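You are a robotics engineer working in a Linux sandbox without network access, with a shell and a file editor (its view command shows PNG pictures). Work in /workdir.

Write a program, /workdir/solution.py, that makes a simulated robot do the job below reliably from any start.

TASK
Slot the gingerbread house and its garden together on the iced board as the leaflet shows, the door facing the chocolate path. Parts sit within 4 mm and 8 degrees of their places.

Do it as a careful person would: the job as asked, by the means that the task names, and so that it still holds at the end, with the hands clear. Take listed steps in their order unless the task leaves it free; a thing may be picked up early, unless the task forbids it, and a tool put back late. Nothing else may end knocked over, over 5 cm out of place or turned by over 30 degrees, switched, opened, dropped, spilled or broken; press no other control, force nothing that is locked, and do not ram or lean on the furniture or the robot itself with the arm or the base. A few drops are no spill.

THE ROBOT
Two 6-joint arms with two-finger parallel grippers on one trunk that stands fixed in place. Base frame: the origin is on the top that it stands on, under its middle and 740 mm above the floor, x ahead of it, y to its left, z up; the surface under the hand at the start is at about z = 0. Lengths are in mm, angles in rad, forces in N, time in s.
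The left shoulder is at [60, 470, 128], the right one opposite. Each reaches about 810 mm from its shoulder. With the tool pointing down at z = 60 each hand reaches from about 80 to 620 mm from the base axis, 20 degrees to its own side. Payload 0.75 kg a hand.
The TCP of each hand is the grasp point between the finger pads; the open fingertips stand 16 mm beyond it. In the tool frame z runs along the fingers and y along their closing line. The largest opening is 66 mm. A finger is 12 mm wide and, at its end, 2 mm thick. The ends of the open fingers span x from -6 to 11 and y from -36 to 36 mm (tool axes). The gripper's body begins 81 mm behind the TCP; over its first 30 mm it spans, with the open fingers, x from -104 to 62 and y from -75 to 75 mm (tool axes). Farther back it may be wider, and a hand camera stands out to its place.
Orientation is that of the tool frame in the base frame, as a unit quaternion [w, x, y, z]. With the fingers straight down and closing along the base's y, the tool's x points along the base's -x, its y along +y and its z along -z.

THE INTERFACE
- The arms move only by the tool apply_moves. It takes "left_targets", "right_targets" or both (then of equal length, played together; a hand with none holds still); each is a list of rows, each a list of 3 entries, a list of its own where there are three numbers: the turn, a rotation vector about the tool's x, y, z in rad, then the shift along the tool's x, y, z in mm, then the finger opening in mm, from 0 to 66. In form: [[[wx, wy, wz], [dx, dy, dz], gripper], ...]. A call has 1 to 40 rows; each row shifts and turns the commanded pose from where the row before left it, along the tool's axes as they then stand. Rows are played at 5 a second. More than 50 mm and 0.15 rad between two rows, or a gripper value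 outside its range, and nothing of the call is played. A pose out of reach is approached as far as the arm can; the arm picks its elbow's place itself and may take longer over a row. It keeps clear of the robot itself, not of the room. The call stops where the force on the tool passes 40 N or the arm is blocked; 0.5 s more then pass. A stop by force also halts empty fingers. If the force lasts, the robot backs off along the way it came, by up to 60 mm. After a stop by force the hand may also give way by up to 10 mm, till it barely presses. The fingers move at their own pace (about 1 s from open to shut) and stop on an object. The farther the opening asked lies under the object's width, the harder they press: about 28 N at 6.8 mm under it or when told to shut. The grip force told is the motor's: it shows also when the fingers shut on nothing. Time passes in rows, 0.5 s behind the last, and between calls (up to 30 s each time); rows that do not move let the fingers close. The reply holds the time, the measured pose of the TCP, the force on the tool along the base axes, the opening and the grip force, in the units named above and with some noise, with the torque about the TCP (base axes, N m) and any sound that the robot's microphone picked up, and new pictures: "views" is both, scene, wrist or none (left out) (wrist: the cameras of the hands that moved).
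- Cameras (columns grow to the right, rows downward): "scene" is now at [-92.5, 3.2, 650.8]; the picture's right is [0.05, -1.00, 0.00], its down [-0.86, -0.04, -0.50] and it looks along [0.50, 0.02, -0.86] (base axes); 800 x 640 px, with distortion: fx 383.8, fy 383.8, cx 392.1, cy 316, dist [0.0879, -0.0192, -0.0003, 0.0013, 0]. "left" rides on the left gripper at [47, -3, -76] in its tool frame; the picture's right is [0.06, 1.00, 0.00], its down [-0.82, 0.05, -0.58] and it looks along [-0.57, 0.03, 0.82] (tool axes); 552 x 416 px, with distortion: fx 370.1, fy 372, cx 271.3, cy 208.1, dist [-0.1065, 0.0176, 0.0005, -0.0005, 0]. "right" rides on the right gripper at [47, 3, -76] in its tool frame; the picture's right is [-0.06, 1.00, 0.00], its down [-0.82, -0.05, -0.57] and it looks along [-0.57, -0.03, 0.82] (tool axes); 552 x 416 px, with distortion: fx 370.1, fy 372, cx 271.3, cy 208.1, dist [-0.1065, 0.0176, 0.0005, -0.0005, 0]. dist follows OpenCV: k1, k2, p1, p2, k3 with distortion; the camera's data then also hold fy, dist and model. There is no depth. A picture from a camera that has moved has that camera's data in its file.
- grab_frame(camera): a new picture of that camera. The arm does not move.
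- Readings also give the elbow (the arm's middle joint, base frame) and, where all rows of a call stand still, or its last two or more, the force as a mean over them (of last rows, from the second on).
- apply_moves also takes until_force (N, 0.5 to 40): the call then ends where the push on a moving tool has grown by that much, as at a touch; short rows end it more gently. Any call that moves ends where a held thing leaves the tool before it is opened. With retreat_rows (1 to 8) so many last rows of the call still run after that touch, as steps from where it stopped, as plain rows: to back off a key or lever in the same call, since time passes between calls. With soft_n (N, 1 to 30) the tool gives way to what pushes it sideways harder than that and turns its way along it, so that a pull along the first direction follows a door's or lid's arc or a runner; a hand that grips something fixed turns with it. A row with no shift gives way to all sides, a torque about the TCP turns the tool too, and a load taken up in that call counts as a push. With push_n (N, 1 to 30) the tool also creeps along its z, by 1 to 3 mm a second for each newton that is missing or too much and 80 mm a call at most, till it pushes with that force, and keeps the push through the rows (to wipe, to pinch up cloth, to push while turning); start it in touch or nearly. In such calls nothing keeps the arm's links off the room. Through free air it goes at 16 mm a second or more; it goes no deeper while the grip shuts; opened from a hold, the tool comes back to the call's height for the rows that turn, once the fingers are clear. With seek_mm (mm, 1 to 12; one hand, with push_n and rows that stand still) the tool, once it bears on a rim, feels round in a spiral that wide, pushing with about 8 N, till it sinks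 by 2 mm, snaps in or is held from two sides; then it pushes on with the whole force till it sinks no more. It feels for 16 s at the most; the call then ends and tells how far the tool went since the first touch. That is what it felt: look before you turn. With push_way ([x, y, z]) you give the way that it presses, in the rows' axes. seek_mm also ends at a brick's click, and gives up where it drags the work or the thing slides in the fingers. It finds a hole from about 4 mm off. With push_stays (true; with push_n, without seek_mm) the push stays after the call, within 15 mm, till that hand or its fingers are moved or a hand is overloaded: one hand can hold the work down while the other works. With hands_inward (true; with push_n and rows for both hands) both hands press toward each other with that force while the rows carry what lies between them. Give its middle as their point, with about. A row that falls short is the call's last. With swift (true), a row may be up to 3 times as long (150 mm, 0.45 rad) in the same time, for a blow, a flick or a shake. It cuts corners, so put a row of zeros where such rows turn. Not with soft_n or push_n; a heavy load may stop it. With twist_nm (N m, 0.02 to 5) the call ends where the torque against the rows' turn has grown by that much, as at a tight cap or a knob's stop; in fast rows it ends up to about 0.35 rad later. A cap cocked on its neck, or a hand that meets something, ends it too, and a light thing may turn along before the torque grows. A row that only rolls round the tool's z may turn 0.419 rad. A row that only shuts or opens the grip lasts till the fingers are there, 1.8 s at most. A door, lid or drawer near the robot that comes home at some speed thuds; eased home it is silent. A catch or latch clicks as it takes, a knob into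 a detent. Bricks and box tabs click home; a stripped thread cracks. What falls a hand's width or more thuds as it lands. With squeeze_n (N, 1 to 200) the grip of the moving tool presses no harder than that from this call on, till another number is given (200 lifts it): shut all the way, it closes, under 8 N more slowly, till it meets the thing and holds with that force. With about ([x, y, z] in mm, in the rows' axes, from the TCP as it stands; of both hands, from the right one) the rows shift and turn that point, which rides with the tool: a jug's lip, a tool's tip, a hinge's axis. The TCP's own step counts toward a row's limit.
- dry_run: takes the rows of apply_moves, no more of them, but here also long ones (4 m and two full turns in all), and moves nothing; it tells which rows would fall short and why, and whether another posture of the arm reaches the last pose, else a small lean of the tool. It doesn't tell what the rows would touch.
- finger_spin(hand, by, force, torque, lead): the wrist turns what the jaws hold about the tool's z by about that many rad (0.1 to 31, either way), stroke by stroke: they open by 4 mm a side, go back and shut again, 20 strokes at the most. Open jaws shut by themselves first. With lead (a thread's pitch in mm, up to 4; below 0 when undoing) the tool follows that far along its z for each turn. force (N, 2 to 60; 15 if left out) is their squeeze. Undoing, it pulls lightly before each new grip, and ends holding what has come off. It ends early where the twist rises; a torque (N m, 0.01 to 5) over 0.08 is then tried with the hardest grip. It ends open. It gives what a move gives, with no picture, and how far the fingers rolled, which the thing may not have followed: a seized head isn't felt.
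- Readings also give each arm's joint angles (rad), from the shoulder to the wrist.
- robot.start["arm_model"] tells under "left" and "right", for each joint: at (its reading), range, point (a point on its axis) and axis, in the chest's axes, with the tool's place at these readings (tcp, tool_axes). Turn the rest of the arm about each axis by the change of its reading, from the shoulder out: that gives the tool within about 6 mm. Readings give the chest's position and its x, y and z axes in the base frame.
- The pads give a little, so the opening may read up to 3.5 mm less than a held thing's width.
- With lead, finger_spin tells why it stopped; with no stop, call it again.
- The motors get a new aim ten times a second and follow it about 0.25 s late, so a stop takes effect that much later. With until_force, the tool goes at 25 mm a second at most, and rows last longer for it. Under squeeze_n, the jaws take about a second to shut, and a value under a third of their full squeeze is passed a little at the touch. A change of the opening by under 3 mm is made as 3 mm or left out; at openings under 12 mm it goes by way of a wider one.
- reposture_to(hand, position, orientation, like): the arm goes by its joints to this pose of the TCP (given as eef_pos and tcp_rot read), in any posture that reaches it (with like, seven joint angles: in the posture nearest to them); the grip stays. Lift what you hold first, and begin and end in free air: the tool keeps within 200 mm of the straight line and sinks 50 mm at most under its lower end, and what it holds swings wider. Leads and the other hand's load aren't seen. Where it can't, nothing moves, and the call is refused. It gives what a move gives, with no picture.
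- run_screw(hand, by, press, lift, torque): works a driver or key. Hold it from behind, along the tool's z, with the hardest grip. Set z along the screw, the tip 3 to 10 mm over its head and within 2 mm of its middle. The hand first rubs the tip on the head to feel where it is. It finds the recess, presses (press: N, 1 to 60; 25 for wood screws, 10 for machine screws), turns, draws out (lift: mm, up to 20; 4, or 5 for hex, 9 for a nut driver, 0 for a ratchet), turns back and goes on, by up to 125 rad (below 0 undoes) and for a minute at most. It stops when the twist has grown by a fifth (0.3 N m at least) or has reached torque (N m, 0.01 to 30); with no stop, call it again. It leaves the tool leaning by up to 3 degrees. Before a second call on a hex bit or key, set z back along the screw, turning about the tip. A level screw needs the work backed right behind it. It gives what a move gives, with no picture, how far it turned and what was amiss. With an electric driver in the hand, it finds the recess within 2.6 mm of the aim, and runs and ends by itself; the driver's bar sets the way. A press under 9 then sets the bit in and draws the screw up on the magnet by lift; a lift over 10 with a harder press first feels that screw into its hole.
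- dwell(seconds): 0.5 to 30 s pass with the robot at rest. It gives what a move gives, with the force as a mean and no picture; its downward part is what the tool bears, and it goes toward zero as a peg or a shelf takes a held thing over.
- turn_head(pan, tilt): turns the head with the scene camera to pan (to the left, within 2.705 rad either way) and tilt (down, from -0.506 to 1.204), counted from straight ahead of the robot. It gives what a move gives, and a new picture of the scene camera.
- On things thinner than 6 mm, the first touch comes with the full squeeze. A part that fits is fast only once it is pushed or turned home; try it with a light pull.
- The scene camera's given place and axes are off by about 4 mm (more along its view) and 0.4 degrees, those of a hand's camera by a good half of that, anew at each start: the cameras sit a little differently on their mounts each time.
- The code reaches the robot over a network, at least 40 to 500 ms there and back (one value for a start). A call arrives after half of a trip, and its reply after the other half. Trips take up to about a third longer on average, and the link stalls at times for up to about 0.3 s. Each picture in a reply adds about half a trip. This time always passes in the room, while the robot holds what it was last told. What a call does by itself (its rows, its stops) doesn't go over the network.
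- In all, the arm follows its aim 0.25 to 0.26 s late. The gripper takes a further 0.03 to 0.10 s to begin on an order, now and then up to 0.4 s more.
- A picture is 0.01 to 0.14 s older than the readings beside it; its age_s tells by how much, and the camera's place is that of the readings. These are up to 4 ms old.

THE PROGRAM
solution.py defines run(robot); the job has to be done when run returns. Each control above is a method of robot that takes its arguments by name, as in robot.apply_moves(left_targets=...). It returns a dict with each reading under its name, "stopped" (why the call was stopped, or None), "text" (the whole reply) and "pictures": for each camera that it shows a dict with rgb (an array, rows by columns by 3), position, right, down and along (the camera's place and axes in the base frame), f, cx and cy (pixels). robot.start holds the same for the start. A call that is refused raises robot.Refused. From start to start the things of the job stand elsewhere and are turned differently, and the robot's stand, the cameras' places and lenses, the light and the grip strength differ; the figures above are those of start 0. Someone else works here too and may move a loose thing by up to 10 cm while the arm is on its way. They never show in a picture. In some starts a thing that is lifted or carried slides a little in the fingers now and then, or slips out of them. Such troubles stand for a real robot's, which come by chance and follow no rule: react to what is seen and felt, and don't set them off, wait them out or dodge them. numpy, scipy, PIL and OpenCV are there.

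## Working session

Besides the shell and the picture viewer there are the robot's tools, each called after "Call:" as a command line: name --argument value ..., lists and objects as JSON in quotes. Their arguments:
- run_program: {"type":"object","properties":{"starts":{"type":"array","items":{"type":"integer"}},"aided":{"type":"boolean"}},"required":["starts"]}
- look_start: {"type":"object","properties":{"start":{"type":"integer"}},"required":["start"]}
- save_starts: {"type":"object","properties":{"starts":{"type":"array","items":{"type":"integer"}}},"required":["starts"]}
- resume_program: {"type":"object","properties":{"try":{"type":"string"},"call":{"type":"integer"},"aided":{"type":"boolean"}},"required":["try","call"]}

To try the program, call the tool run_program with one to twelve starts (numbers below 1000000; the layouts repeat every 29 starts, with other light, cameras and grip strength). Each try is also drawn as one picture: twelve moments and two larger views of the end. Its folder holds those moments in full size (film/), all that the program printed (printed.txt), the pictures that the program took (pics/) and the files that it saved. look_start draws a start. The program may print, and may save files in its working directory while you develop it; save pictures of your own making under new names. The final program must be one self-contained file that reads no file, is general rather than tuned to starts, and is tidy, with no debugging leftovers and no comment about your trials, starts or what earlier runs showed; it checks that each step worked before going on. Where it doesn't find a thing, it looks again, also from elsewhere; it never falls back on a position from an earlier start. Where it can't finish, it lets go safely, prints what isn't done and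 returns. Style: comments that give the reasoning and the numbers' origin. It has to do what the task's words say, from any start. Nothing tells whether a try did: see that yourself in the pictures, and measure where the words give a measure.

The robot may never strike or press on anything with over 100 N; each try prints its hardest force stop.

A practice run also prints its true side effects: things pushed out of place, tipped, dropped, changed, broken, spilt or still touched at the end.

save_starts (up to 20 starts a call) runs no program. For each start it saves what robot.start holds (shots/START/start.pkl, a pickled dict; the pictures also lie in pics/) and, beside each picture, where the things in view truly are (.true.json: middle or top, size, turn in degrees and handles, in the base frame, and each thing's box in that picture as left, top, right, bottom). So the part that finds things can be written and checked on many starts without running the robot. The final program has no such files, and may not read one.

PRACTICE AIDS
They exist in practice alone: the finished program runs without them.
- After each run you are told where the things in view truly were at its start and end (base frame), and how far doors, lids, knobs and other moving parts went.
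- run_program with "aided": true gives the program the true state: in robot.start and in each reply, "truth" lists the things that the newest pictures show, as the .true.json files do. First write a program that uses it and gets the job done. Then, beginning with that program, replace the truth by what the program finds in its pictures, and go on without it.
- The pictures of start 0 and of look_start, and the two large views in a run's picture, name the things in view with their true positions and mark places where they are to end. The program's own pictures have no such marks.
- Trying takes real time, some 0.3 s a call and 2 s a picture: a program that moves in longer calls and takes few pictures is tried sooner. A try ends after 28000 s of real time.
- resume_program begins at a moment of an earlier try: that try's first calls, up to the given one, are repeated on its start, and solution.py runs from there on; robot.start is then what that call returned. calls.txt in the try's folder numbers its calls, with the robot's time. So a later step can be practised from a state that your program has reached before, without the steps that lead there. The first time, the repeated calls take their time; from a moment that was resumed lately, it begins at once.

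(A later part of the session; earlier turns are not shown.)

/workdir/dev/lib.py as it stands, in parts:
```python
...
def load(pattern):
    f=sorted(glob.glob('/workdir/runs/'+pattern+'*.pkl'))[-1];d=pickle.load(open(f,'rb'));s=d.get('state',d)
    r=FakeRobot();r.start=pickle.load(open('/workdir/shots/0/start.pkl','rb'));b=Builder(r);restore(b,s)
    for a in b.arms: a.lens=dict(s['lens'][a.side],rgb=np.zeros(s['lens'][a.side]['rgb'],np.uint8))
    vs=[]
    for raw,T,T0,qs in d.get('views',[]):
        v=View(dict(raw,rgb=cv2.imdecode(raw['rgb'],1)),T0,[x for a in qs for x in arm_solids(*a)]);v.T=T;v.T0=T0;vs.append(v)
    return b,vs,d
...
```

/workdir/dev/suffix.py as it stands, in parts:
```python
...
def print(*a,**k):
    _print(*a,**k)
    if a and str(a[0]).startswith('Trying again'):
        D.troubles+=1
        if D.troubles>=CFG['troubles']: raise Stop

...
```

```bash
cd /workdir && cat dev/suffix.py; grep -n -B6 -A3 "crash" runs/083_start109/printed.txt | cut -c1-250; grep -n -B6 -A3 "crash" runs/083_start114/printed.txt | cut -c1-250
```

```text
# ---- development only
import pickle,time,glob,os,sys,traceback
np.set_printoptions(suppress=True,linewidth=220,precision=1)
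CFG=dict(stop_after=None,troubles=4,skip=(),verbose=1)
#CFG
class D: n=0;t=0;t0=time.time();truth=None;depth=0;k=0;shots=[];calls=[]
def P(*a): print('%4d %4.0f %4.0fs'%(D.n,D.t,time.time()-D.t0),' '*D.depth,*a,flush=True)
_call=Arm.call
def call(self,control,**k):
    r=_call(self,control,**k);D.n+=1;D.t=r['t'];D.last=r
    if r.get('truth') and r['pictures']: D.truth=r['truth']['things'] if isinstance(r['truth'],dict) else r['truth']
    D.calls.append((D.n,self.side,control.__name__,self.q.copy(),self.motors.copy(),self.aim.copy(),self.gap,r[self.side+'_ft_force'],self.squeeze))
    if self.load and self.squeeze>19 and not getattr(self,'hard',0): P('HARD',self.side,self.gap,self.squeeze)
    self.hard=self.squeeze>19
    if r['stopped'] or 'heard' in r['text'] or 'out of reach' in r['text']: P('!!',self.side,r['stopped'],[l for l in r['text'].split('\n') if 'heard' in l or 'reach' in l],r[self.side+'_ft_force'])
    return r
Arm.call=call
KEY={'wall':'side wall','man':'gingerbread man'}
def vs_truth(part):
    if not D.truth: return ''
    c=[t for t in D.truth if KEY.get(part.name,part.name) in t['name']]
    if not c: return 'no truth'
    t=min(c,key=lambda t:norm(t['centre']-part.middle()))
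    return 'est-true %s tilt %.0f/%.0f yaw %.0f/%.0f'%(part.middle()-t['centre'],np.degrees(np.arccos(part.T[2,2])),t['tilt'],np.degrees(np.arctan2(part.T[1,0],part.T[0,0])),t['yaw'])
def draw(view,things,others):
    im=view.rgb.copy()
    for t in things:
        m=view.visible_marks(t,others)
        if not len(m): continue
        uv,n,_=view.edges(m,t.T);off,cl=view.match(m,uv,n,2)
        for p,o,c in zip(uv,off,cl):
            cv2.circle(im,tuple(np.round(p*8).astype(int)),6,(0,255,0) if c>0 and abs(o)<.8 else (255,255,0) if c>0 else (255,0,255),-1,cv2.LINE_AA,3)
    return im
def state(b):
    r=b.room;fit_=[r.board,r.leaflet,r.rack,r.tray];pl=list(itertools.chain(*r.steps));owners=[None]+fit_+b.arms
    return dict(t=D.t,n=D.n,fit=[(f.T,f in r.fittings) for f in fit_],seat=b.scene_seat,lens={a.side:dict(a.lens,rgb=a.lens['rgb'].shape) for a in b.arms},
        parts=[(p.local,[o is p.parent for o in owners].index(True),p.known,pl.index(p.place) if p.place else None) for p in r.parts],
        arms=[dict({k:getattr(a,k) for k in 'offset camera mount opening grip margin aim band q T gap squeeze motors'.split()},load=r.parts.index(a.load) if a.load else None) for a in b.arms],
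        extra={k:v for k,v in b.__dict__.items() if isinstance(v,(int,float,bool,set))})
def restore(b,s):
    r=b.room;fit_=[r.board,r.leaflet,r.rack,r.tray];pl=list(itertools.chain(*r.steps));owners=[None]+fit_+b.arms
    for f,(T,k) in zip(fit_,s['fit']): f.T=T
    r.fittings=[f for f,(T,k) in zip(fit_,s['fit']) if k];b.scene_seat=s['seat'];r.put_in_order()
    for p,(l,o,k,i) in zip(r.parts,s['parts']):
        p.parent,p.local,p.known,p.place=owners[o],l,k,None if i is None else pl[i]
        if i is not None: pl[i].part=p
    for a,d in zip(b.arms,s['arms']):
        a.__dict__.update(d);a.load=None if d['load'] is None else r.parts[d['load']]
    pass
def keep(tag,views,things,**more):
    b=D.b;D.k+=1;name='dbg/%04d_%03d_%s'%(D.n,D.k,tag.replace(' ','_'))
    if not views: return
    ims=[draw(v,things,b.room.things()) for v in views];h=max(i.shape[0] for i in ims)
    cv2.imwrite(name+'.jpg',np.hstack([cv2.copyMakeBorder(i,0,h-i.shape[0],0,0,0) for i in ims])[...,::-1])
    pickle.dump(dict(state=state(b),views=[(v.raw,v.T,v.T0,v.qs) for v in views],truth=D.truth,**more),open(name+'.pkl','wb'))
_view=Team.view
def view(self,picture,T):
    v=_view(self,picture,T);v.T0=T;v.qs=[(a.side,a.q,a.gap) for a in self.arms]
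    v.raw=dict(picture,rgb=cv2.imencode('.png',picture['rgb'])[1]);return v
Team.view=view
def wrap(cls,name,before=None,after=None,indent=True):
    f=getattr(cls,name) if cls else globals()[name]
    def g(*a,**k):
        x=before(*a,**k) if before else None
        D.depth+=indent
        try: r=f(*a,**k)
        finally: D.depth-=indent
        if after: after(r,x,*a,**k)
        return r
    if cls: setattr(cls,name,g)
    else: globals()[name]=g
def dT(A,B,p):
    d=drift(A@inverse(B),p);return '%s %s'%(d[:3],d[3:]/DEG)
def sup(views,p): return ' '.join('%.2f/%d'%v.support(p,D.b.room.things()) for v in views)
def a_pin(r,x,b,views,part,*a):
    P('pin',part.name,r,'' if r and sys._getframe(2).f_code.co_name=='measure' else sup(views,part),'moved',dT(part.T,x,part.middle()),vs_truth(part));keep('pin_'+part.name,views,[part],before=x,part=b.room.parts.index(part),args=a)
wrap(Team,'pinpoint',lambda b,v,p,*a:p.T,a_pin)
def a_meas(r,x,b,views,part,place,*a):
    r and P('measured',sup(views,part),'board',sup(views,b.room.board),'off goal',dT(part.T,place.goal(b.room.board),apply(part.T,place.point)),'miss %.1f %.1f'%place.miss(part,b.room.board),'cams',*['%.1f'%norm(drift(v.T@inverse(v.T0),part.middle())[:3]) for v in views])
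wrap(Builder,'measure',None,a_meas)
def a_fp(r,x,room,views,part,near,*a):
    P('find',part.name,'%.2f'%r,part.middle(),vs_truth(part),'%.0fs'%(time.time()-x))
    if r>.35: keep('find_'+part.name,views,[part],near=near)
wrap(Room,'find_part',lambda *a:time.time(),a_fp)
wrap(Room,'find_fitting',None,lambda r,x,room,v,t:P('fitting',t.name,r,t.T[:2,3],'%.1f'%(turn_of(t.T)[2]/DEG),'%.2f/%d'%v.support(room.group(t)[0],room.group(t)[1])))
wrap(Room,'lose',lambda room,p:sys._getframe(2).f_code.co_name not in('note','pick') and P('LOSE',p.name),None,0)
def a_adj(r,x,b,s,g):
    if len(s)%6==0:
        res=np.array([drift(forward(a.side,m+a.offset)@a.camera@seen@inverse(b.room.board.T),b.room.board.middle()) for a,m,seen,w in s])
        P('calib',*[(1000*a.offset,drift(inverse(a.mount)@a.camera,0*X)*np.repeat([1,1000],3)) for a in b.arms],'res',res.std(0)*np.repeat([10,1000],3),b.room.board.T[:2,3])
wrap(Team,'adjust',None,a_adj)
wrap(Team,'identify',lambda b,s:P('identify at',s))
wrap(Room,'seek_fitting',None,lambda r,x,room,v,t,*a:len(v)>1 and (P('seek',t.name,r,t.T[:2,3],sup(v,room.group(t)[0])),keep('seek',v,[p for p in room.parts if p.parent is t])))
def g2s(g): return '%s w%.0f z%s b%d'%(apply(g['T'],PINCH).round(),g['width'],g['T'][:3,2],g['back'])
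wrap(None,'find_route',lambda *a:time.time(),lambda r,x,room,part,*a:P('route',part.name,r.side,'%.1f'%r.cost,g2s(r.grip) if r.side else '','' if r.target in (None,a[0]) else ('via',r.target.flat,(room.board.T@r.target.T)[:3,3]),'%.0fs'%(time.time()-x)))
wrap(Builder,'take',lambda b,a,p,g:P('TAKE',a.side,p.name,g2s(g)))
wrap(Builder,'insert',lambda b,a,p:P('INSERT',a.side,p.name,p.T[:3,3]))
wrap(Team,'misplaced',None,lambda r,x,b,v:(P('overview',*['%s %.2f/%d'%(p.name[:3],*s) for p in b.room.parts if p.known and not p.holder() for s in [v.support(p,b.room.things())] if s[1]>20 and s[0]<.4]),r and keep('over',[v],r)))
wrap(Builder,'inspect',lambda b:P('INSPECT'))
wrap(Arm,'grasp',lambda a,w:D.n,lambda r,x,a,w:P('GRASP',a.side,'w%.1f in %d: from %.1f to %.1f/%.0f'%(w,D.n-x,[c[6] for c in D.calls if c[1]==a.side][-3],a.gap,a.squeeze)))
wrap(Builder,'recover',lambda b:P('RECOVER'))
wrap(Arm,'slide',lambda a,g,p,w,*r:(D.n,a.miss(g,p)@w),lambda r,x,a,g,p,w,*_:(CFG['verbose'] or r>1.5) and P('slide',a.side,'%.0f in %d, short %.1f, aside %.1f'%(x[1],D.n-x[0],r,norm(np.cross(a.miss(g,p),w))),'f',D.last[a.side+'_ft_force']))
wrap(Arm,'settle',lambda *a:D.n,lambda r,x,a,g,p,w:CFG['verbose'] and P('settle',a.side,D.n-x,a.miss(g,p),'%.1f'%(norm(turn_of(inverse(a.T)@g))/DEG)))
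wrap(Arm,'travel',lambda *a,**k:D.t,lambda r,x,a,path,**k:(k or CFG['verbose']>1) and P('travel',a.side,len(path),a.T[:3,3],'err',a.miss(forward(a.side,path[-1]),0*X),'%.0fs'%(D.t-x),[l for l in D.last['text'].split('\n') if not l.startswith(('left_','right_','t:','chest','head'))] if k else ''))
wrap(Arm,'set_opening',lambda a,o:(a.opening,a.gap,a.squeeze),lambda r,x,a,o:(x[0]==0 and o) and P('shut' if o==0 else 'open',a.side,'from %.1f/%.0f to %.1f/%.0f'%(*x[1:],a.gap,a.squeeze)))
wrap(Descent,'corner_first',lambda w,a,t:P('corner first %.1f'%t))
wrap(Arm,'rezero',lambda a:a.aim,lambda r,x,a:a.aim is x and P('!! rezero refused'))
class Stop(Exception): pass
def b_adv(b,*a,**k):
    pickle.dump(state(b),open('state_%04d.pkl'%D.n,'wb'))
    if CFG['stop_after'] is not None and sum(p.place is not None for p in b.room.parts)>=CFG['stop_after']: raise Stop
wrap(Builder,'carry',b_adv,None,0)
wrap(Builder,'lay_down',lambda b,a:P('LAY DOWN',a.side))
for _n in 'find_shove','find_sweep': wrap(None,_n,lambda *a:time.time(),lambda r,x,room,p,_n=_n:P('DRAG',_n,p.middle(),r.side and (r.side,'%.0f'%r.merit,apply(r.tool,FINGER_TIP.mean(0)),r.tool[:3,2],r.move),'%.0fs'%(time.time()-x)))
wrap(Builder,'find_in_hand',lambda b,a:a.load.T,lambda r,x,b,a:P('in hand',r,dT(a.load.T,x,a.T[:3,3])))
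_print=print;D.troubles=0
def print(*a,**k):
    _print(*a,**k)
    if a and str(a[0]).startswith('Trying again'):
        D.troubles+=1
        if D.troubles>=CFG['troubles']: raise Stop

def run(robot):
    os.makedirs('dbg',exist_ok=True)
    if robot.start['t']>0:
        for f in sorted(glob.glob('/workdir/runs/*/state_*.pkl'))[::-1]:
            s=pickle.load(open(f,'rb'))
            if abs(s['t']-robot.start['t'])<.01 and norm(s['arms'][0]['motors']-read_joints(robot.start,'left'))<.01: break
        else: print('no state');return
        robot.start['pictures']={k:dict(v,rgb=np.zeros(v['rgb'],np.uint8)) for k,v in s['lens'].items()}
    b=D.b=Builder(robot)
    if robot.start['t']>0:
        print('restored',f);restore(b,s);D.n=s['n'];_s=b.survey
        b.begin=lambda:None
        def once(): b.survey=_s
        b.survey=once
    _f=b.fill
    def fill(p):
        if CFG['skip']=='all': raise Stop
        return p.name in CFG['skip'] or _f(p)
    b.fill=fill
    try: b.build();b.withdraw()
    except Stop: pass
    except Exception: print('\n'.join(l for l in traceback.format_exc().split('\n') if '~' not in l and 'in g' not in l and 'r=f' not in l))
    for pl in itertools.chain(*b.room.steps): print('END',pl.name,pl.part and '%.1f %.1f'%pl.miss(pl.part,b.room.board),end='; ')
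    try:
        for pan in (0,): b.overview(pan)
        t=next(t for t in D.truth if 'iced' in t['name']);B=level(*t['centre'][:2],0,t['yaw']);print('\nTRUE',end=' ')
        for pl in itertools.chain(*b.room.steps):
            m=apply(B@pl.T,KINDS[pl.name].shape.middle());c=[t['centre']-m for t in D.truth if KEY.get(pl.name,pl.name) in t['name']]
            e=min(c,key=norm) if c else None;print(pl.name[:4],'?' if e is None else '%.1f'%norm(e) if norm(e)<2 else B[:3,:3].T@e,end='; ')
    except Exception as e: print(repr(e))
    print();P('finished');pickle.dump(D.calls,open('calls.pkl','wb'));print('\n'*3000)
193-1022 1735 1056s    pin man True  moved [ 0.3  0.4 -1.1] [-0.5  0.5 -0. ] 
194-1022 1735 1056s   measured 0.85/38 0.74/75 board 0.98/102 0.99/59 off goal [ 0.5  0.5 -0.5] [-0.4  0.   0.9] miss 1.0 1.0 cams 0.3 0.7
195-1023 1737 1058s  overview lol 0.27/21
196-1023 1737 1060s  route snowman left 1.5 [ 0.  0. 78.] w8 z[ 0.2 -0.  -1. ] b36  2s
197-1023 1737 1060s  TAKE left snowman [ 0.  0. 78.] w8 z[ 0.2 -0.  -1. ] b36
198-1026 1748 1065s   pin snowman True 0.64/36 moved [-0.3 -0.3  0.3] [ 0.1  0.7 -0.7] 
199:1086 1834 1099s    !! left None ['heard: crash'] [0.7, 0.3, 0.1]
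200-1087 1836 1100s   GRASP left w8.0 in 49: from 8.0 to 9.5/10
201-1095 1844 1105s  INSERT left snowman [112. -45.  14.]
202-1101 1867 1125s    pin snowman False 0.06/96 0.05/102 moved [ 0.  0. -0.] [-0.  0. -0.] 
--
457-1803 3571 2155s   pin fence True 0.94/42 moved [0.2 0.6 0.2] [-0.3 -0.7 -0. ] 
458-1866 3661 2183s   GRASP left w8.0 in 45: from 9.3 to 7.2/15
459-1874 3669 2188s  INSERT left fence [ -98. -100.   14.]
460-1883 3693 2202s    pin fence True  moved [ 0.6  1.1 -1.5] [ 0.2 -0.4  0.1] 
461-1883 3693 2202s   measured 0.70/52 0.85/95 0.73/87 board 0.96/38 0.98/50 0.99/62 off goal [ 0.8  1.7 28.7] [ 0.9 -0.3  0.4] miss 28.8 1.0 cams 0.7 1.0 1.1
462-1883 3693 2202s   corner first -8.0
463:1902 3715 2216s    !! left None ['heard: crash'] [0.8, 1.4, -2.8]
464-1903 3716 2217s    HARD left 0.0 26.4
465-1903 3716 2217s    !! left stopped in row 1 (left hand): the held thing left the tool; the commanded pose is now the measured one [] [-2.4, 0.6, -1.3]
466-Trying again: the left arm stopped: stopped in row 1 (left hand): the held thing left the tool; the commanded pose is now the measured one.
--
523-2069 4072 2393s    pin fence True  moved [-0.2 -0.4 -0.5] [-0.2 -0.7 -0.2] 
524-2069 4072 2393s   measured 0.95/39 0.83/135 board 0.72/116 0.98/83 off goal [ 0.3 -0.6 -0.5] [ 0.2  0.  -0. ] miss 0.9 0.2 cams 1.1 1.1
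525-2070 4074 2394s  overview
526-2070 4074 2395s  route fence left 1.7 [ 0.  0. 33.] w8 z[-0.  0. -1.] b36  1s
527-2070 4074 2395s  TAKE left fence [ 0.  0. 33.] w8 z[-0.  0. -1.] b36
528-2076 4095 2402s   pin fence True 0.99/30 moved [0.3 0.2 0. ] [-0.4  0.6  0.3] 
529:2123 4161 2440s    !! left None ['heard: crash'] [1.4, -2.0, 0.8]
530-2137 4183 2447s   GRASP left w8.0 in 49: from 10.3 to 0.0/16
531-2140 4187 2448s   open left from 0.0/16 to 25.1/0
532-Trying again: the fingers missed the fence.
267-1389 1968 1307s    pin fence True  moved [ 0.2  0.  -1.3] [-0.3  0.4 -0.1] 
268-1389 1968 1307s   measured 0.97/44 0.94/98 board 0.98/89 1.00/54 off goal [ 0.6 -0.   0.2] [-0.2 -0.  -0.1] miss 0.7 0.2 cams 0.5 1.4
269-1390 1970 1308s  overview wal 0.35/36
270-1390 1970 1310s  route fence right 1.5 [ 0.  0. 33.] w8 z[-0.  0. -1.] b36  1s
271-1390 1970 1310s  TAKE right fence [ 0.  0. 33.] w8 z[-0.  0. -1.] b36
272-1394 1986 1316s   pin fence True 0.99/32 moved [-0.6 -1.1  0.2] [-0.7 -0.5 -0.1] 
273:1455 2061 1347s    !! right None ['heard: crash'] [2.3, 0.3, 1.1]
274-1456 2063 1348s   GRASP right w8.0 in 49: from 8.1 to 0.3/0
275-1459 2066 1349s   open right from 0.3/0 to 25.5/0
276-Trying again: the fingers missed the fence.
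```

```bash
cd /workdir && cat > dev/c4.py <<'E'
import sys,pickle,glob
import numpy as np
np.set_printoptions(suppress=True,precision=1,linewidth=200)
c=pickle.load(open(glob.glob('/workdir/runs/'+sys.argv[1]+'*/calls.pkl')[0],'rb'))
for r in sys.argv[2:]:
    a,b=map(int,r.split('-'))
    print(' '.join('%s%.1f/%.0f'%('' if x[2]=='apply_moves' else '~',x[6],x[8]) for x in c if a<=x[0]<=b))
E
./py dev/c4.py 083_start109 1036-1090 1820-1868 1880-1904 2088-2137; ./py dev/c4.py 083_start114 1406-1457; for d in runs/083*; do echo $d; grep GRASP $d/printed.txt | sed 's/.*GRASP//' | tr '\n' ';' | sed 's/ left/L/g;s/ right/R/g'; echo; done
```

```text
~24.9/0 ~24.9/0 ~24.9/0 ~24.9/0 ~10.1/0 ~10.1/0 ~16.9/0 ~16.9/0 ~11.2/0 ~8.9/0 ~16.0/0 ~16.0/0 ~10.3/0 ~10.3/0 ~17.3/0 ~17.3/0 ~11.0/0 ~8.7/0 ~16.7/0 ~16.7/0 ~14.2/1 ~10.1/0 ~16.1/0 ~16.1/0 ~12.0/1 ~10.1/0 ~17.1/0 ~17.1/0 ~8.0/4 ~8.0/3 ~16.9/0 ~16.9/0 ~10.8/0 ~10.8/0 ~16.0/0 ~16.0/0 ~10.6/0 ~10.1/0 ~16.9/0 ~16.9/0 ~8.0/4 ~8.0/5 ~16.9/0 ~16.9/0 ~10.8/0 ~10.4/0 ~16.3/0 ~16.3/0 ~7.8/6 ~8.0/2 ~9.5/9 ~9.5/10 ~9.5/10 ~9.5/10 ~9.5/9
~24.9/0 ~24.9/0 ~24.9/0 ~10.1/0 ~10.1/0 ~16.9/0 ~16.9/0 ~14.2/0 ~14.1/0 ~16.0/0 ~16.0/0 ~10.1/0 ~10.1/0 ~16.9/0 ~16.9/0 ~7.8/4 ~8.0/1 ~16.9/0 ~16.9/0 ~10.8/0 ~8.4/0 ~16.3/0 ~16.3/0 ~11.8/0 ~12.3/1 ~16.5/0 ~16.5/0 ~10.6/0 ~8.6/0 ~16.5/0 ~16.5/0 ~10.8/0 ~10.3/0 ~16.3/0 ~16.3/0 ~8.2/1 ~8.2/1 ~17.1/0 ~17.1/0 ~14.2/0 ~8.0/2 ~16.9/0 ~16.9/0 ~9.3/0 ~9.3/0 ~7.2/15 ~7.2/15 ~7.2/15 ~7.2/14
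~65.9/0 ~65.9/0 ~65.9/0 ~65.9/0 ~7.2/14 ~7.2/14 ~7.2/15 ~7.2/15 ~7.2/15 ~7.2/15 ~7.2/14 ~7.2/15 ~7.2/15 ~7.2/15 ~7.2/15 ~7.2/15 ~7.2/15 ~7.2/15 ~7.2/16 ~7.4/15 ~7.4/16 ~7.6/16 ~2.9/0 ~0.0/26 ~0.0/26
~24.3/0 ~24.3/0 ~8.9/0 ~8.9/0 ~16.0/0 ~16.0/0 ~11.2/0 ~10.1/0 ~16.0/0 ~16.0/0 ~10.1/0 ~10.1/0 ~16.9/0 ~16.9/0 ~14.1/0 ~14.1/0 ~16.9/0 ~16.9/0 ~14.1/0 ~8.0/2 ~16.0/0 ~16.0/0 ~10.1/0 ~10.1/0 ~17.1/0 ~17.1/0 ~10.8/0 ~10.3/0 ~16.3/0 ~16.3/0 ~10.4/0 ~13.5/0 ~16.5/0 ~16.5/0 ~9.7/0 ~7.4/0 ~17.5/0 ~17.5/0 ~6.8/0 ~6.8/0 ~16.7/0 ~16.7/0 ~8.4/0 ~8.4/0 ~16.3/0 ~16.3/0 ~10.3/0 ~10.3/0 ~0.0/16 ~0.0/16
~25.2/0 ~25.2/0 ~25.2/0 ~10.1/0 ~10.1/0 ~16.2/0 ~16.2/0 ~10.4/0 ~10.4/0 ~16.2/0 ~16.2/0 ~14.0/0 ~8.4/0 ~17.4/0 ~17.4/0 ~9.8/0 ~9.8/0 ~16.8/0 ~16.8/0 ~8.4/0 ~8.4/0 ~16.2/0 ~16.2/0 ~10.4/0 ~10.4/0 ~17.4/0 ~17.4/0 ~8.1/3 ~8.1/2 ~16.2/0 ~16.2/0 ~10.6/0 ~8.7/0 ~15.7/0 ~15.7/0 ~10.9/0 ~9.0/0 ~17.1/0 ~17.1/0 ~11.5/0 ~10.1/0 ~16.2/0 ~16.2/0 ~10.4/0 ~10.4/0 ~16.2/0 ~16.2/0 ~10.4/0 ~8.1/1 ~0.3/0 ~0.3/0 ~0.3/0
runs/083_start106
L w8.0 in 13: from 9.7 to 7.0/13;L w8.0 in 25: from 9.2 to 7.0/15;L w8.0 in 17: from 9.5 to 7.3/14;L w8.0 in 25: from 9.7 to 7.3/13;R w20.0 in 5: from 21.9 to 18.9/6;R w20.0 in 5: from 20.0 to 18.9/6;R w38.0 in 5: from 40.0 to 36.5/5;L w28.6 in 5: from 29.7 to 29.2/8;L w8.0 in 17: from 9.5 to 7.3/13;L w8.0 in 37: from 9.5 to 6.8/13;L w8.0 in 21: from 9.5 to 7.6/15;L w30.0 in 5: from 30.8 to 28.1/6;R w6.5 in 25: from 8.1 to 5.7/8;L w6.5 in 9: from 8.1 to 6.2/8;R w8.0 in 13: from 9.2 to 7.3/15;L w8.0 in 13: from 9.2 to 7.3/15;R w8.0 in 13: from 9.7 to 7.3/13;L w8.0 in 29: from 9.2 to 7.0/16;
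runs/083_start109
L w8.0 in 9: from 9.3 to 7.0/13;L w8.0 in 9: from 9.5 to 7.0/13;L w8.0 in 37: from 9.7 to 7.2/12;L w8.0 in 49: from 10.4 to 7.0/20;R w20.0 in 5: from 22.4 to 18.8/6;L w20.0 in 5: from 21.7 to 18.6/7;R w20.0 in 5: from 22.2 to 18.8/6;R w28.0 in 5: from 30.0 to 26.8/6;L w8.0 in 5: from 9.3 to 7.4/16;L w8.0 in 25: from 9.1 to 7.0/16;R w8.0 in 33: from 9.9 to 7.4/13;L w8.0 in 13: from 9.7 to 6.8/12;L w8.0 in 49: from 8.0 to 9.5/10;R w9.0 in 5: from 10.6 to 8.0/9;L w9.0 in 9: from 10.6 to 8.0/10;R w30.0 in 5: from 30.8 to 28.5/8;R w30.0 in 5: from 32.1 to 28.3/5;R w30.0 in 5: from 32.7 to 28.3/5;L w8.0 in 45: from 9.3 to 7.2/15;R w8.0 in 17: from 9.3 to 7.2/15;L w8.0 in 49: from 10.3 to 0.0/16;
runs/083_start114
R w6.5 in 13: from 7.6 to 5.9/9;L w8.0 in 13: from 9.2 to 7.0/15;L w8.0 in 25: from 9.2 to 7.0/15;L w8.0 in 13: from 9.2 to 7.3/16;L w8.0 in 49: from 10.1 to 7.3/10;R w20.0 in 5: from 21.0 to 18.8/7;R w20.0 in 5: from 21.8 to 18.8/7;L w38.0 in 5: from 39.8 to 36.4/5;L w8.0 in 49: from 10.1 to 7.3/11;L w8.0 in 9: from 9.5 to 7.6/15;L w8.0 in 5: from 9.5 to 7.6/16;L w8.0 in 5: from 9.2 to 6.7/14;R w9.0 in 5: from 10.4 to 7.8/10;R w30.0 in 5: from 32.2 to 28.3/5;R w8.0 in 49: from 9.5 to 7.3/13;R w8.0 in 49: from 8.1 to 0.3/0;
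runs/083_start94
R w6.5 in 21: from 8.0 to 6.0/8;L w8.0 in 37: from 10.0 to 7.2/10;L w8.0 in 41: from 9.8 to 7.0/11;L w8.0 in 25: from 9.8 to 7.2/12;L w8.0 in 29: from 9.2 to 7.2/15;R w20.0 in 5: from 21.0 to 18.8/7;R w20.0 in 5: from 21.8 to 19.0/6;R w28.0 in 5: from 30.0 to 26.5/8;R w28.0 in 5: from 29.0 to 26.5/8;L w8.0 in 17: from 9.2 to 7.2/15;L w8.0 in 41: from 10.0 to 7.2/12;L w8.0 in 9: from 9.5 to 7.5/15;R w8.0 in 17: from 9.2 to 7.5/16;L w8.0 in 25: from 9.5 to 6.8/12;R w30.0 in 5: from 31.2 to 28.2/6;R w30.0 in 5: from 32.2 to 28.5/5;R w30.0 in 5: from 30.8 to 28.0/6;R w8.0 in 33: from 9.2 to 7.2/14;R w8.0 in 37: from 9.2 to 7.2/15;
runs/083_start96
R w6.5 in 5: from 7.6 to 5.8/9;L w8.0 in 37: from 9.5 to 7.0/13;L w8.0 in 17: from 9.2 to 6.8/15;L w8.0 in 49: from 9.5 to 7.4/14;L w8.0 in 17: from 9.5 to 7.4/13;R w20.0 in 5: from 21.1 to 18.7/7;L w20.0 in 5: from 22.7 to 18.7/6;R w20.0 in 5: from 22.7 to 18.7/6;L w8.0 in 25: from 9.5 to 7.2/14;L w8.0 in 5: from 9.5 to 7.6/14;R w8.0 in 25: from 9.7 to 7.6/14;L w8.0 in 41: from 9.4 to 6.8/13;L w8.0 in 9: from 9.5 to 7.6/15;L w30.0 in 5: from 31.7 to 27.9/5;R w6.5 in 5: from 7.9 to 5.6/9;R w30.0 in 5: from 32.0 to 28.3/5;R w8.0 in 25: from 9.2 to 7.2/16;L w8.0 in 9: from 9.4 to 7.2/14;R w8.0 in 17: from 9.2 to 7.0/16;R w28.0 in 5: from 28.6 to 26.5/8;
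runs/083_start98
R w6.5 in 25: from 7.7 to 5.8/8;L w8.0 in 33: from 9.9 to 7.2/9;L w8.0 in 37: from 9.3 to 7.0/15;L w8.0 in 25: from 9.1 to 7.2/16;L w8.0 in 37: from 9.8 to 7.4/12;R w20.0 in 5: from 20.3 to 18.9/6;L w20.0 in 5: from 21.4 to 18.7/6;R w20.0 in 5: from 21.1 to 18.7/7;R w20.0 in 5: from 21.6 to 18.9/6;R w28.0 in 5: from 30.1 to 26.7/7;L w8.0 in 45: from 10.1 to 7.7/11;L w8.0 in 17: from 9.6 to 7.7/15;R w8.0 in 5: from 9.6 to 7.5/14;L w8.0 in 17: from 9.1 to 6.7/15;L w8.0 in 5: from 9.4 to 7.7/16;L w30.0 in 5: from 32.6 to 28.3/5;R w6.5 in 25: from 7.8 to 5.8/8;R w30.0 in 5: from 31.7 to 28.3/5;R w8.0 in 41: from 9.4 to 7.2/14;L w8.0 in 17: from 9.6 to 7.4/14;R w8.0 in 5: from 9.6 to 7.2/14;
```

```bash
cd /workdir && ls dev tmp | tr '\n' ' '; echo; ls runs | tr '\n' ' '; echo; ls runs/083_start94 | head -20 | tr '\n' ' '; grep -l "squeeze_n *= *200" -r dev tmp runs/*/*.py 2>/dev/null | head -20
```

```text
dev: __pycache__ an1.py b1.py b2.py b3.py b4.py ba0.py c1.py c2.py c3.py c4.py cam.py ed.py f1.py f2.py faces.py fz.py k1.py kin.py lib.py mm.py p1.py plot.py r1.py s1.py suffix.py t1.py t2.py t3.py t4.py t5.py t6.py t7.py t8.py top.py xc.py xf.py xh.py xh.sh xh2.py xh3.py xl.py  tmp: 007_start13.pkl 007_start21.pkl a.png a.py a.txt b.png b.py b.txt board_ba.pkl c.png d.png e.py f1a.txt f1b.txt f2.py f3.py f4.py g.py g2.py geo.py l.py lag.py m.png m2.png s.py solution_073.py src_handover v.py x.py x_wall.py 
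002_start1 004_start21 005_start21 006_start21 007_start13 007_start21 008_start21 009_start21 010_start21 011_start21 012_start15 012_start21 012_start7 013_start21 014_start21 015_start21 016_start21 017_start21 018_start21 019_start21 020_start21 021_start21 022_start21 023_start21 024_start21 025_start21 026_start21 027_start21 028_start21 029_start21 030_start21 031_start0 032_start0 033_start0 034_start0 035_start0 036_start0 037_start0 038_start0 039_start0 040_start21 041_start0 042_start21 043_start0 044_start21 045_start21 046_start21 047_start0 048_start21 049_start21 050_start0 051_start0 051_start1 051_start13 051_start2 051_start21 051_start3 051_start4 051_start5 051_start6 051_start7 052_start0 053_start0 053_start21 054_start0 055_start0 056_start0 057_start0 058_start0 058_start14 058_start3 058_start7 059_start7 060_start7 061_start7 062_start7 063_start7 064_start7 065_start7 066_start7 067_start7 068_start7 069_start7 070_start7 071_start7 072_start7 073_start59 073_start60 073_start61 073_start65 073_start66 073_start67 073_start69 073_start73 073_start77 073_start80 073_start83 073_start85 074_start65 075_start65 076_start65 077_start65 078_start67 079_start69 080_start67 081_start69 082_start65 083_start106 083_start109 083_start114 083_start94 083_start96 083_start98 
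calls.pkl calls.txt dbg film film.png pics printed.txt solution.py state_0060.pkl state_0103.pkl state_0178.pkl state_0284.pkl state_0392.pkl state_0478.pkl state_0570.pkl state_0677.pkl state_0739.pkl state_0806.pkl state_0868.pkl state_0946.pkl runs/043_start0/solution.py
runs/044_start21/solution.py
runs/045_start21/solution.py
runs/046_start21/solution.py
runs/047_start0/solution.py
runs/048_start21/solution.py
runs/049_start21/solution.py
```

```bash
cd /workdir && cat src/80_job.py
```

```text
# --------------------------------------------------------------------------- building

IN_HAND = (3, 1.5, 3), (3, 5, 3)        # mm and degrees by which a part may have moved in the fingers
HOPS = [(0, 0), (0, 0), (0, 1.5), (0, -1.5), (1.5, 0), (-1.5, 0)]     # mm aside for each try at a slot


class Descent:
    """A held part's way down into its place, by the latest measure of both."""

    def __init__(self, arm, place, board):
        self.arm, self.part, self.place, self.board = arm, arm.load, place, board
        self.up, self.top = place.up(place.goal(board)), place.depth + HOVER
        self.brink = min(self.top - 6, place.entry + 12)        # the height at which it is lined up

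    def point(self):
        return apply(self.part.local, self.place.point)

    def tool(self, height, move=np.eye(4)):
        """The tool's pose with the part so high over its place, and moved so in its own axes."""
        return shift(height * self.up) @ self.place.goal(self.board) @ move @ inverse(self.part.local)

    def miss(self):
        return self.arm.miss(self.tool(0), self.point())

    def rise_to(self, height):
        self.arm.slide(shift((height + self.miss() @ self.up) * self.up) @ self.arm.T, self.point(), self.up, 7)

    def sink(self, height, move):
        return self.arm.slide(self.tool(height, move), self.point(), -self.up, 5, self.place.entry - height)

    def straight(self, aside):
        self.arm.settle(self.tool(self.brink, aside), self.point(), self.up)
        self.sink(0, aside)

    def corner_first(self, aside, tilt):
        """A slot leaves 0.5 mm at each end. A long foot that meets the bevel there swings in the fingers toward
        that end and jams. So the low corner goes 4 mm below the bevel, 2.5 mm from its end, and then up against it."""
        arm, point, height = self.arm, self.point(), SLOT_DEPTH - BEVEL
        sense, drop = np.sign(tilt), self.part.kind.foot / 2 * np.sin(abs(tilt) * DEG)
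        short, long = (aside @ shift(along * sense * X) @ spin(Y, tilt) for along in (-2, 1.5))
        arm.settle(self.tool(self.brink, short), point, self.up)
        if arm.slide(self.tool(height, short), point, -self.up, 5, BEVEL + drop) > 2.5:
            return
        arm.slide(self.tool(height, long), point, sense * self.place.goal(self.board)[:3, 0], 3)
        # As the part comes level the hand turns on by 3 mm at the foot, which keeps the corner against that end.
        pinch = apply(inverse(self.part.local), PINCH)
        swing = shift(pinch) @ pose(rot(Y, -3 * sense / pinch[2])) @ shift(-pinch)
        level = aside @ shift(0.5 * sense * X) @ swing
        ends = solve_joints(arm.side, np.array([self.tool(height, long), self.tool(4, level)]))
        for q in np.linspace(*ends, int(extent(arm.side, *ends)[1] / (2 * DEG)) + 2)[1:]:
            arm.nudge(forward(arm.side, q), point, self.up, 0)
        self.sink(0, level)
        self.part.T = self.part.T @ inverse(swing)


class Builder(Team):
    """Takes parts and slots them in."""

    def stand_off(self, arm, tool, least, opening, solids):
        """How far back along its axis the hand begins or ends a straight run to tool:
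        least mm, or up to 42 more where that is farther from other things."""
        backs = least + np.arange(0, 43, 6)
        q = solve_joints(arm.side, tool @ shift(np.outer(-backs, Z)))
        gap = np.where(joint_room(q) > 0, clearance(arm.side, q, opening, solids), -FAR)
        passable = np.minimum.accumulate(gap) >= min(gap[0], 6) - 1
        return backs[np.argmax(np.minimum(gap, 22) * passable - 99 * ~passable)]

    def opening_for(self, arm, part, grip):
        """As wide as the neighbours allow, so that the fingers pass the part with room to spare."""
        q = solve_joints(arm.side, part.T @ grip["T"] @ shift(np.outer([0, -0.5, -1], grip["back"] * Z)))
        solids = self.obstacles(arm, part)
        options = np.minimum(grip["width"] + SPARE + np.array([0, 3, 6, 10]), 66)
        gap = np.array([clearance(arm.side, q, opening, solids).min() for opening in options])
        return options[np.argmax(np.minimum(gap, (options - grip["width"]) / 2) + options / 100)]

    def take(self, arm, part, grip):
        """Looks at a resting part from close by, grips it and lifts it."""
        room, tool = self.room, part.T @ grip["T"]
        self.make_way(arm, solve_joints(arm.side, np.array([tool, shift(lift_of(part)) @ tool])))
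        opening = self.opening_for(arm, part, grip)
        back = self.stand_off(arm, tool, grip["back"], opening, self.obstacles(arm))
        self.go(arm, solve_joints(arm.side, tool @ shift(-back * Z)), opening)
        views = [self.look(arm)]
        if part.parent in (room.rack, room.tray):
            room.refit(views, part.parent)
        if not self.pinpoint(views, part, shift(part.middle()), (2.5, 2.5, 1), 2.5):
            room.lose(part)
            raise Trouble(f"the {part.name} is not where it was")
        # Beside a flat part the fingertips go right down to the ground, and may well meet it early.
        flat = part.kind.lies(part.T)
        tool = shift(-2.5 * flat * Z) @ part.T @ grip["T"]
        way, lift, arm.grip = tool[:3, 2], lift_of(part), grip
        arm.settle(tool @ shift(-back * Z), PINCH, way)
        if arm.slide(tool, PINCH, way, 10, grip["back"] - 8) < 4 + 5 * flat:
            arm.grasp(grip["width"])
        if not grip["width"] - 4.5 < arm.gap < grip["width"] + 3:
            arm.set_opening(opening)
            self.back_off(arm)
            raise Trouble(f"the fingers missed the {part.name}")
        room.pick(part, arm)
        if arm.slide(shift(lift) @ arm.T, PINCH, unit(lift), 7) > 6:
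            self.let_go(arm)
            raise Trouble(f"the {part.name} does not come free")

    def let_go(self, arm):
        part, arm.load = arm.load, None
        self.room.note(part)
        grip = arm.grip.copy()
        grip["T"] = inverse(part.T) @ arm.T
        arm.set_opening(self.opening_for(arm, part, grip))
        self.back_off(arm)

    def back_off(self, arm):
        """Draws the open fingers straight back from a part."""
        back = self.stand_off(arm, arm.T, arm.grip["back"], arm.opening, self.obstacles(arm))
        arm.slide(arm.T @ shift(-back * Z), PINCH, -arm.T[:3, 2], 10)
        arm.grip = None

    def measure(self, views, part, place, frame, shifts, turns):
        """Finds the part and those it sits on, all relative to the board as the same pictures show it.
        A camera that does not see the board may be some mm astray, so it is first lined up by the part."""
        room, anchors = self.room, [anchor.part for anchor, _ in place.anchors]
        firm = [view for view in views if self.register(view)] or list(views)
        doubts = [camera_doubt(view) for view in firm] + [Doubt(a, shift(a.middle()), 0.7, 0.7) for a in anchors]
        if anchors:
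            fit(firm, [room.board] + anchors, room.things(), doubts)
        if not self.pinpoint(firm, part, frame, shifts, turns):
            return False
        loose = [view for view in views if view not in firm and self.line_up(view, part)]
        firm, doubts = firm + loose, doubts + [Doubt(view, view.T, 3, 0.3) for view in loose]
        fit(firm, [part, room.board] + anchors, room.things(), doubts + [Doubt(part, frame, shifts, turns)])
        return True

    def watch(self, arm, part, place, count, keep_clear, shifts, turns):
        """Measures a part at its place by this hand's picture and count of the other hand's, or more if need be."""
        landmarks = [self.room.board] + [anchor.part for anchor, _ in place.anchors]
        frame = arm.T @ shift(PINCH) if arm.load else shift(part.middle())
        views = [self.look(arm)]
        for more in (count, 1, 1):
            views = self.observe(self.other(arm), part, more, landmarks, views, keep_clear)
            if self.measure(views, part, place, frame, shifts, turns):
                return
        raise Trouble(f"the {part.name} is not seen where it should be")

    def tilt_for(self, way):
        """The tilt in degrees, to the roomier side, that puts the corners of a long foot
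        up to 8.6 mm apart in height; 0 where the part is to go in straight."""
        arm, part, place = way.arm, way.part, way.place
        pinch = apply(inverse(part.local), PINCH)
        if place.flat or place.anchors or part.kind.foot < 40 or arm.grip["width"] != 8 or pinch[2] < 25:
            return 0
        tilts = np.array([-1, 1]) * min(8.6 / part.kind.foot / DEG, 8)
        q = solve_joints(arm.side, way.tool(SLOT_DEPTH - BEVEL, spin(Y, tilts)))
        space = np.minimum(clearance(arm.side, q, arm.gap, solids_of(self.room.things(part))), 100 * joint_room(q) + 6)
        return tilts[space.argmax()] * (space.max() > 1)

    def insert(self, arm, place):
        """Holds the part over its place, has the other hand look at it from two sides, and lowers it."""
        room, part = self.room, arm.load
        goal = place.goal(room.board)
        costs = place_costs(arm.side, part.kind, goal, place, arm.held_by(), solids_of(room.things(part)), 0.06)
        if np.isinf(costs).all():
            raise Trouble(f"the {part.name} cannot be put there by this grip")
        part.T = part.T @ part.kind.turns[costs.argmin()]
        way = Descent(arm, place, room.board)
        tilt = self.tilt_for(way)
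        course = solve_joints(arm.side, np.array([way.tool(way.top), way.tool(0), way.tool(way.brink, spin(Y, tilt)),
                                                  way.tool(0) @ shift(-(arm.grip["back"] + 30) * Z)]))
        self.make_way(arm, course)
        self.go(arm, course[0])
        sweep = [solid for q in course[1:] for solid in arm_solids(arm.side, q, arm.gap + 17)] + part.solids(goal)
        self.watch(arm, part, place, 2, sweep, *IN_HAND)
        try:
            entered = False
            for attempt, hop in enumerate(HOPS):
                aside = shift(np.r_[hop, 0] * (not place.flat))
                if entered:
                    way.sink(0, np.eye(4))
                elif tilt and attempt % 2 == 0:
                    way.corner_first(aside, tilt)
                else:
                    way.straight(aside)
                self.watch(arm, part, place, 1, sweep, 1.5, 3)
                # Where try after try ends alike, the measure is more likely to be off than the part.
                short = way.miss() @ -way.up
                if short < min(2 + 0.8 * attempt, 4.5) and norm(way.miss()) < (4 + attempt if place in room.places else 8):
                    break
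                # Once it has entered, it may only have slid in the fingers.
                entered = not entered and short < place.entry - 4 and arm.askew(way.tool(0)) < 3.5
                if not entered:
                    way.rise_to(way.brink)
                    self.watch(arm, part, place, 2, sweep, 1.5, 3)
            else:
                raise Trouble(f"the {part.name} does not go in")
        except Trouble:
            way.rise_to(way.top)
            raise
        self.let_go(arm)
        if not self.measure([self.look(arm), self.look(self.other(arm))], part, place, shift(part.middle()), 1.5, 2):
            room.lose(part)
            raise Trouble(f"the {part.name} did not stay where it was put")
        room.note(part)

    def find_in_hand(self, arm):
        """Seeks the held part, also however it may have swung about the pinch, and tells if it was seen.
        The arms may disagree by some mm, so each guess is judged with the other one's camera lined up by it."""
        part, pinch, others = arm.load, arm.T @ shift(PINCH), self.room.things(arm.load)
        views = self.observe(self.other(arm), part, 2, views=[self.look(arm)], distances=(200, 260))
        moves = shift(grid(np.arange(-12, 13, 4), [0], np.arange(-12, 25, 4)))[:, None] @ spin(Y, np.arange(0, 360, 6))
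        rolls = spin(Z, np.arange(0, 180, 30) if part.name == "lollipop" else [0])
        poses = ((pinch @ moves @ inverse(pinch) @ part.T).reshape(-1, 1, 4, 4) @ rolls).reshape(-1, 4, 4)
        before, results = part.T, []
        hunt(views, part, others, poses, 2.5, 5, np.inf)
        for favour, part.T in ((0.05, before), (0, part.T)):
            own, *helpers = map(copy.copy, views)
            locate([own], part, others, Doubt(part, pinch, *IN_HAND))
            doubts = [Doubt(view, view.T, 3, 0.3) for view in helpers if self.line_up(view, part)]
            fit([own, *helpers], [part], others, doubts + [Doubt(part, pinch, *IN_HAND)])
            results.append((joint_support([own, *helpers], part, others) + favour, part.T))
        support, T = max(results, key=lambda result: result[0])
        part.T = T if support > 0.52 else before
        return support > 0.52

    def lay_down(self, arm):
        """Lowers whatever the hand holds to 2 mm over open table, and lets go."""
        solids = self.obstacles(arm)
        spots = grid(np.arange(110, 540, 25), np.arange(-360, 361, 30), [30])
        free = gaps(spots[:, None], 50, solids + FURNITURE[1:] + SHOULDER_ZONES)
        tools = pose(rot(Z, np.arange(4) * np.pi / 2) @ np.diag([-1., 1, -1]), spots[:, None] + 110 * Z)
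        high, low = (solve_joints(arm.side, shift(-down * Z) @ tools).reshape(-1, 6) for down in (0, 120))
        cost = norm((high - arm.q) * LEVER) / 50 - np.repeat(free, 4)
        best = np.argmin(np.where(np.minimum(joint_room(high), joint_room(low)) > 0.05, cost, np.inf))
        self.go(arm, high[best])
        lowest = min(apply(arm.load.T, arm.load.shape.skin)[:, 2].min(), apply(arm.T, FINGER_TIP)[:, 2].min())
        arm.slide(shift((2 - lowest) * Z) @ arm.T, PINCH, -Z, 5)
        self.room.lose(arm.load)
        arm.load = arm.grip = None
        arm.set_opening(66)
        arm.travel([arm.q, high[best]])

    def dislodge(self, part):
        """Makes room round a lying part that no grip gets at, and tells if there was a way to try that."""
        room = self.room
        shove = find_shove(room, part)
        stroke = find_sweep(room, part) if shove is NO_STROKE else shove
        if stroke is NO_STROKE:
            return False
        arm, down, way = self.arms[stroke.side == "right"], stroke.tool[:3, 2], unit(stroke.move)
        self.go(arm, solve_joints(arm.side, stroke.tool @ shift(-60 * Z)), 0)
        arm.settle(stroke.tool @ shift(-60 * Z), PINCH, down)
        try:
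            arrived = arm.slide(stroke.tool, PINCH, down, 8, 22) < 4
            if arrived and stroke is shove:
                # The tray takes more force than small steps build up, so this is one move.
                start = arm.T
                room.shoves.append(way)
                arm.travel(solve_joints(arm.side, shift(np.linspace(0, stroke.move, 5)) @ start))
                room.tray.T = shift((-arm.miss(start, PINCH) @ way - 4) * way) @ room.tray.T
            elif arrived:
                arm.slide(shift(stroke.move) @ stroke.tool, PINCH, way, 10)
        finally:
            arm.slide(shift(-4 * way) @ arm.T, PINCH, -way, 4)
            arm.slide(arm.T @ shift(-60 * Z), PINCH, -down, 10)
            room.lose(part)
        return True

    def carry(self, place, parts, aside=False):
        """Takes the handiest of these parts one leg along its route to the place."""
        held = [arm.load for arm in self.arms if arm.load]
        routes = [(find_route(self.room, part, place, aside), part) for part in held or parts]
        route, part = min(routes, key=lambda option: option[0].cost, default=(NO_ROUTE, None))
        if route is NO_ROUTE:
            if held:
                self.lay_down(part.holder())
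            elif not any(self.dislodge(part) for part in parts if part.kind.lies(part.T)):
                raise Trouble(f"no {place.name} can be brought to its place")
            return self.survey()
        arm = self.arms[route.side == "right"]
        if not held:
            self.take(arm, part, route.grip)
        self.insert(arm, route.target)

    def recover(self):
        """Gets the hands out of wherever they stopped and looks at everything anew."""
        for arm in self.arms:
            if arm.load:
                arm.rest(5)
                if arm.gap < arm.grip["width"] / 2:
                    self.room.lose(arm.load)
                    arm.load = None
            if arm.grip is not None and not arm.load:
                arm.set_opening(min(max(arm.opening, arm.grip["width"] + SPARE), 66))
                self.back_off(arm)
        self.find_fittings()
        for arm in self.arms:
            if arm.load and not self.find_in_hand(arm):
                self.lay_down(arm)
        self.survey()

    def persist(self, finished, step):
        """Repeats a step till its aim is reached or it has gone wrong four times, and ends with empty hands."""
        troubles, upset = 0, False
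        for _ in range(12):
            try:
                if upset or self.misplaced(self.overview()):
                    self.recover()
                upset = False
                if troubles >= 4:
                    for arm in self.arms:
                        if arm.load:
                            self.lay_down(arm)
                    return
                if not finished():
                    step()
                if finished():
                    return
            except Trouble as trouble:
                print(f"Trying again: {trouble}.")
                troubles, upset = troubles + 1, True

    def clear_board(self):
        """Lollipops that have fallen on or beside the board are laid aside while a hand can still get at them."""
        room = self.room
        place = next(place for place in room.places if place.name == "lollipop")

        def strays():
            return [part for part in room.parts if part.name == place.name and part.known and room.in_the_way(part)]

        for count in reversed(range(len(strays()))):
            self.persist(lambda: len(strays()) <= count, lambda: self.carry(place, strays(), aside=True))

    def fill(self, place):
        room = self.room
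        earlier = room.places[:room.places.index(place)]

        def spares():
            return [part for part in room.parts if part.name == place.name and part.known and part.place not in earlier]

        # A part that bears others stays where it is.
        self.persist(lambda: place.done(room.board) or not place.ready() or place.part and room.bears(place),
                     lambda: self.carry(place, [place.part] if place.part else spares()))

    def inspect(self):
        """Measures all that is on the board once more, since later work may have knocked it.
        Each part has to be in two pictures; what seems amiss in them gets three closer ones."""
        room, views = self.room, []
        for place in [place for place in room.places if place.part]:
            part = place.part
            sights = [view for view in views if len(view.visible_marks(part, room.things())) > 30][-3:]
            for count, distances, doubt in ((2 - len(sights), (230, 290), 1.5), (3, (150, 210), 3)):
                if count > 0:
                    sights = self.observe(self.nearest_arm(part.middle()), part, count, [room.board], sights, (), distances)
                    views += [view for view in sights if view not in views]
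                seen = self.measure(sights, part, place, shift(part.middle()), doubt, 1.5 * doubt)
                if seen and place.done(room.board):
                    break
            else:
                (room.note if seen else room.lose)(part)

    def build(self):
        """Goes through the leaflet, and again for what could not be done or has come undone."""
        room = self.room
        retry(self.begin)
        retry(self.survey)
        room.put_in_order()
        self.clear_board()
        for _ in range(3):
            for place in room.places:
                if not place.done(room.board):
                    self.fill(place)
            retry(self.recover)
            retry(self.inspect)
            if all(place.done(room.board) for place in room.places):
                return

    def withdraw(self):
        """Ends with empty hands, well clear of the work."""
        for arm in self.arms:
            with contextlib.suppress(Trouble):
                if arm.load:
                    retry(self.lay_down, arm)
                retry(self.go, arm, PARK[arm.side], 66)


def retry(step, *arguments):
    for _ in range(2):
        try:
            return step(*arguments)
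        except Trouble as trouble:
            print(f"Trying again: {trouble}.")
    return step(*arguments)


def run(robot):
    builder = Builder(robot)
    try:
        builder.build()
    except Trouble as trouble:
        print(f"Giving up: {trouble}.")
    builder.withdraw()
    missing = [place.name for place in builder.room.places if not place.done(builder.room.board)]
    print("Not in place: " + ", ".join(missing) + "." if missing else "The house and its garden are built.")
```

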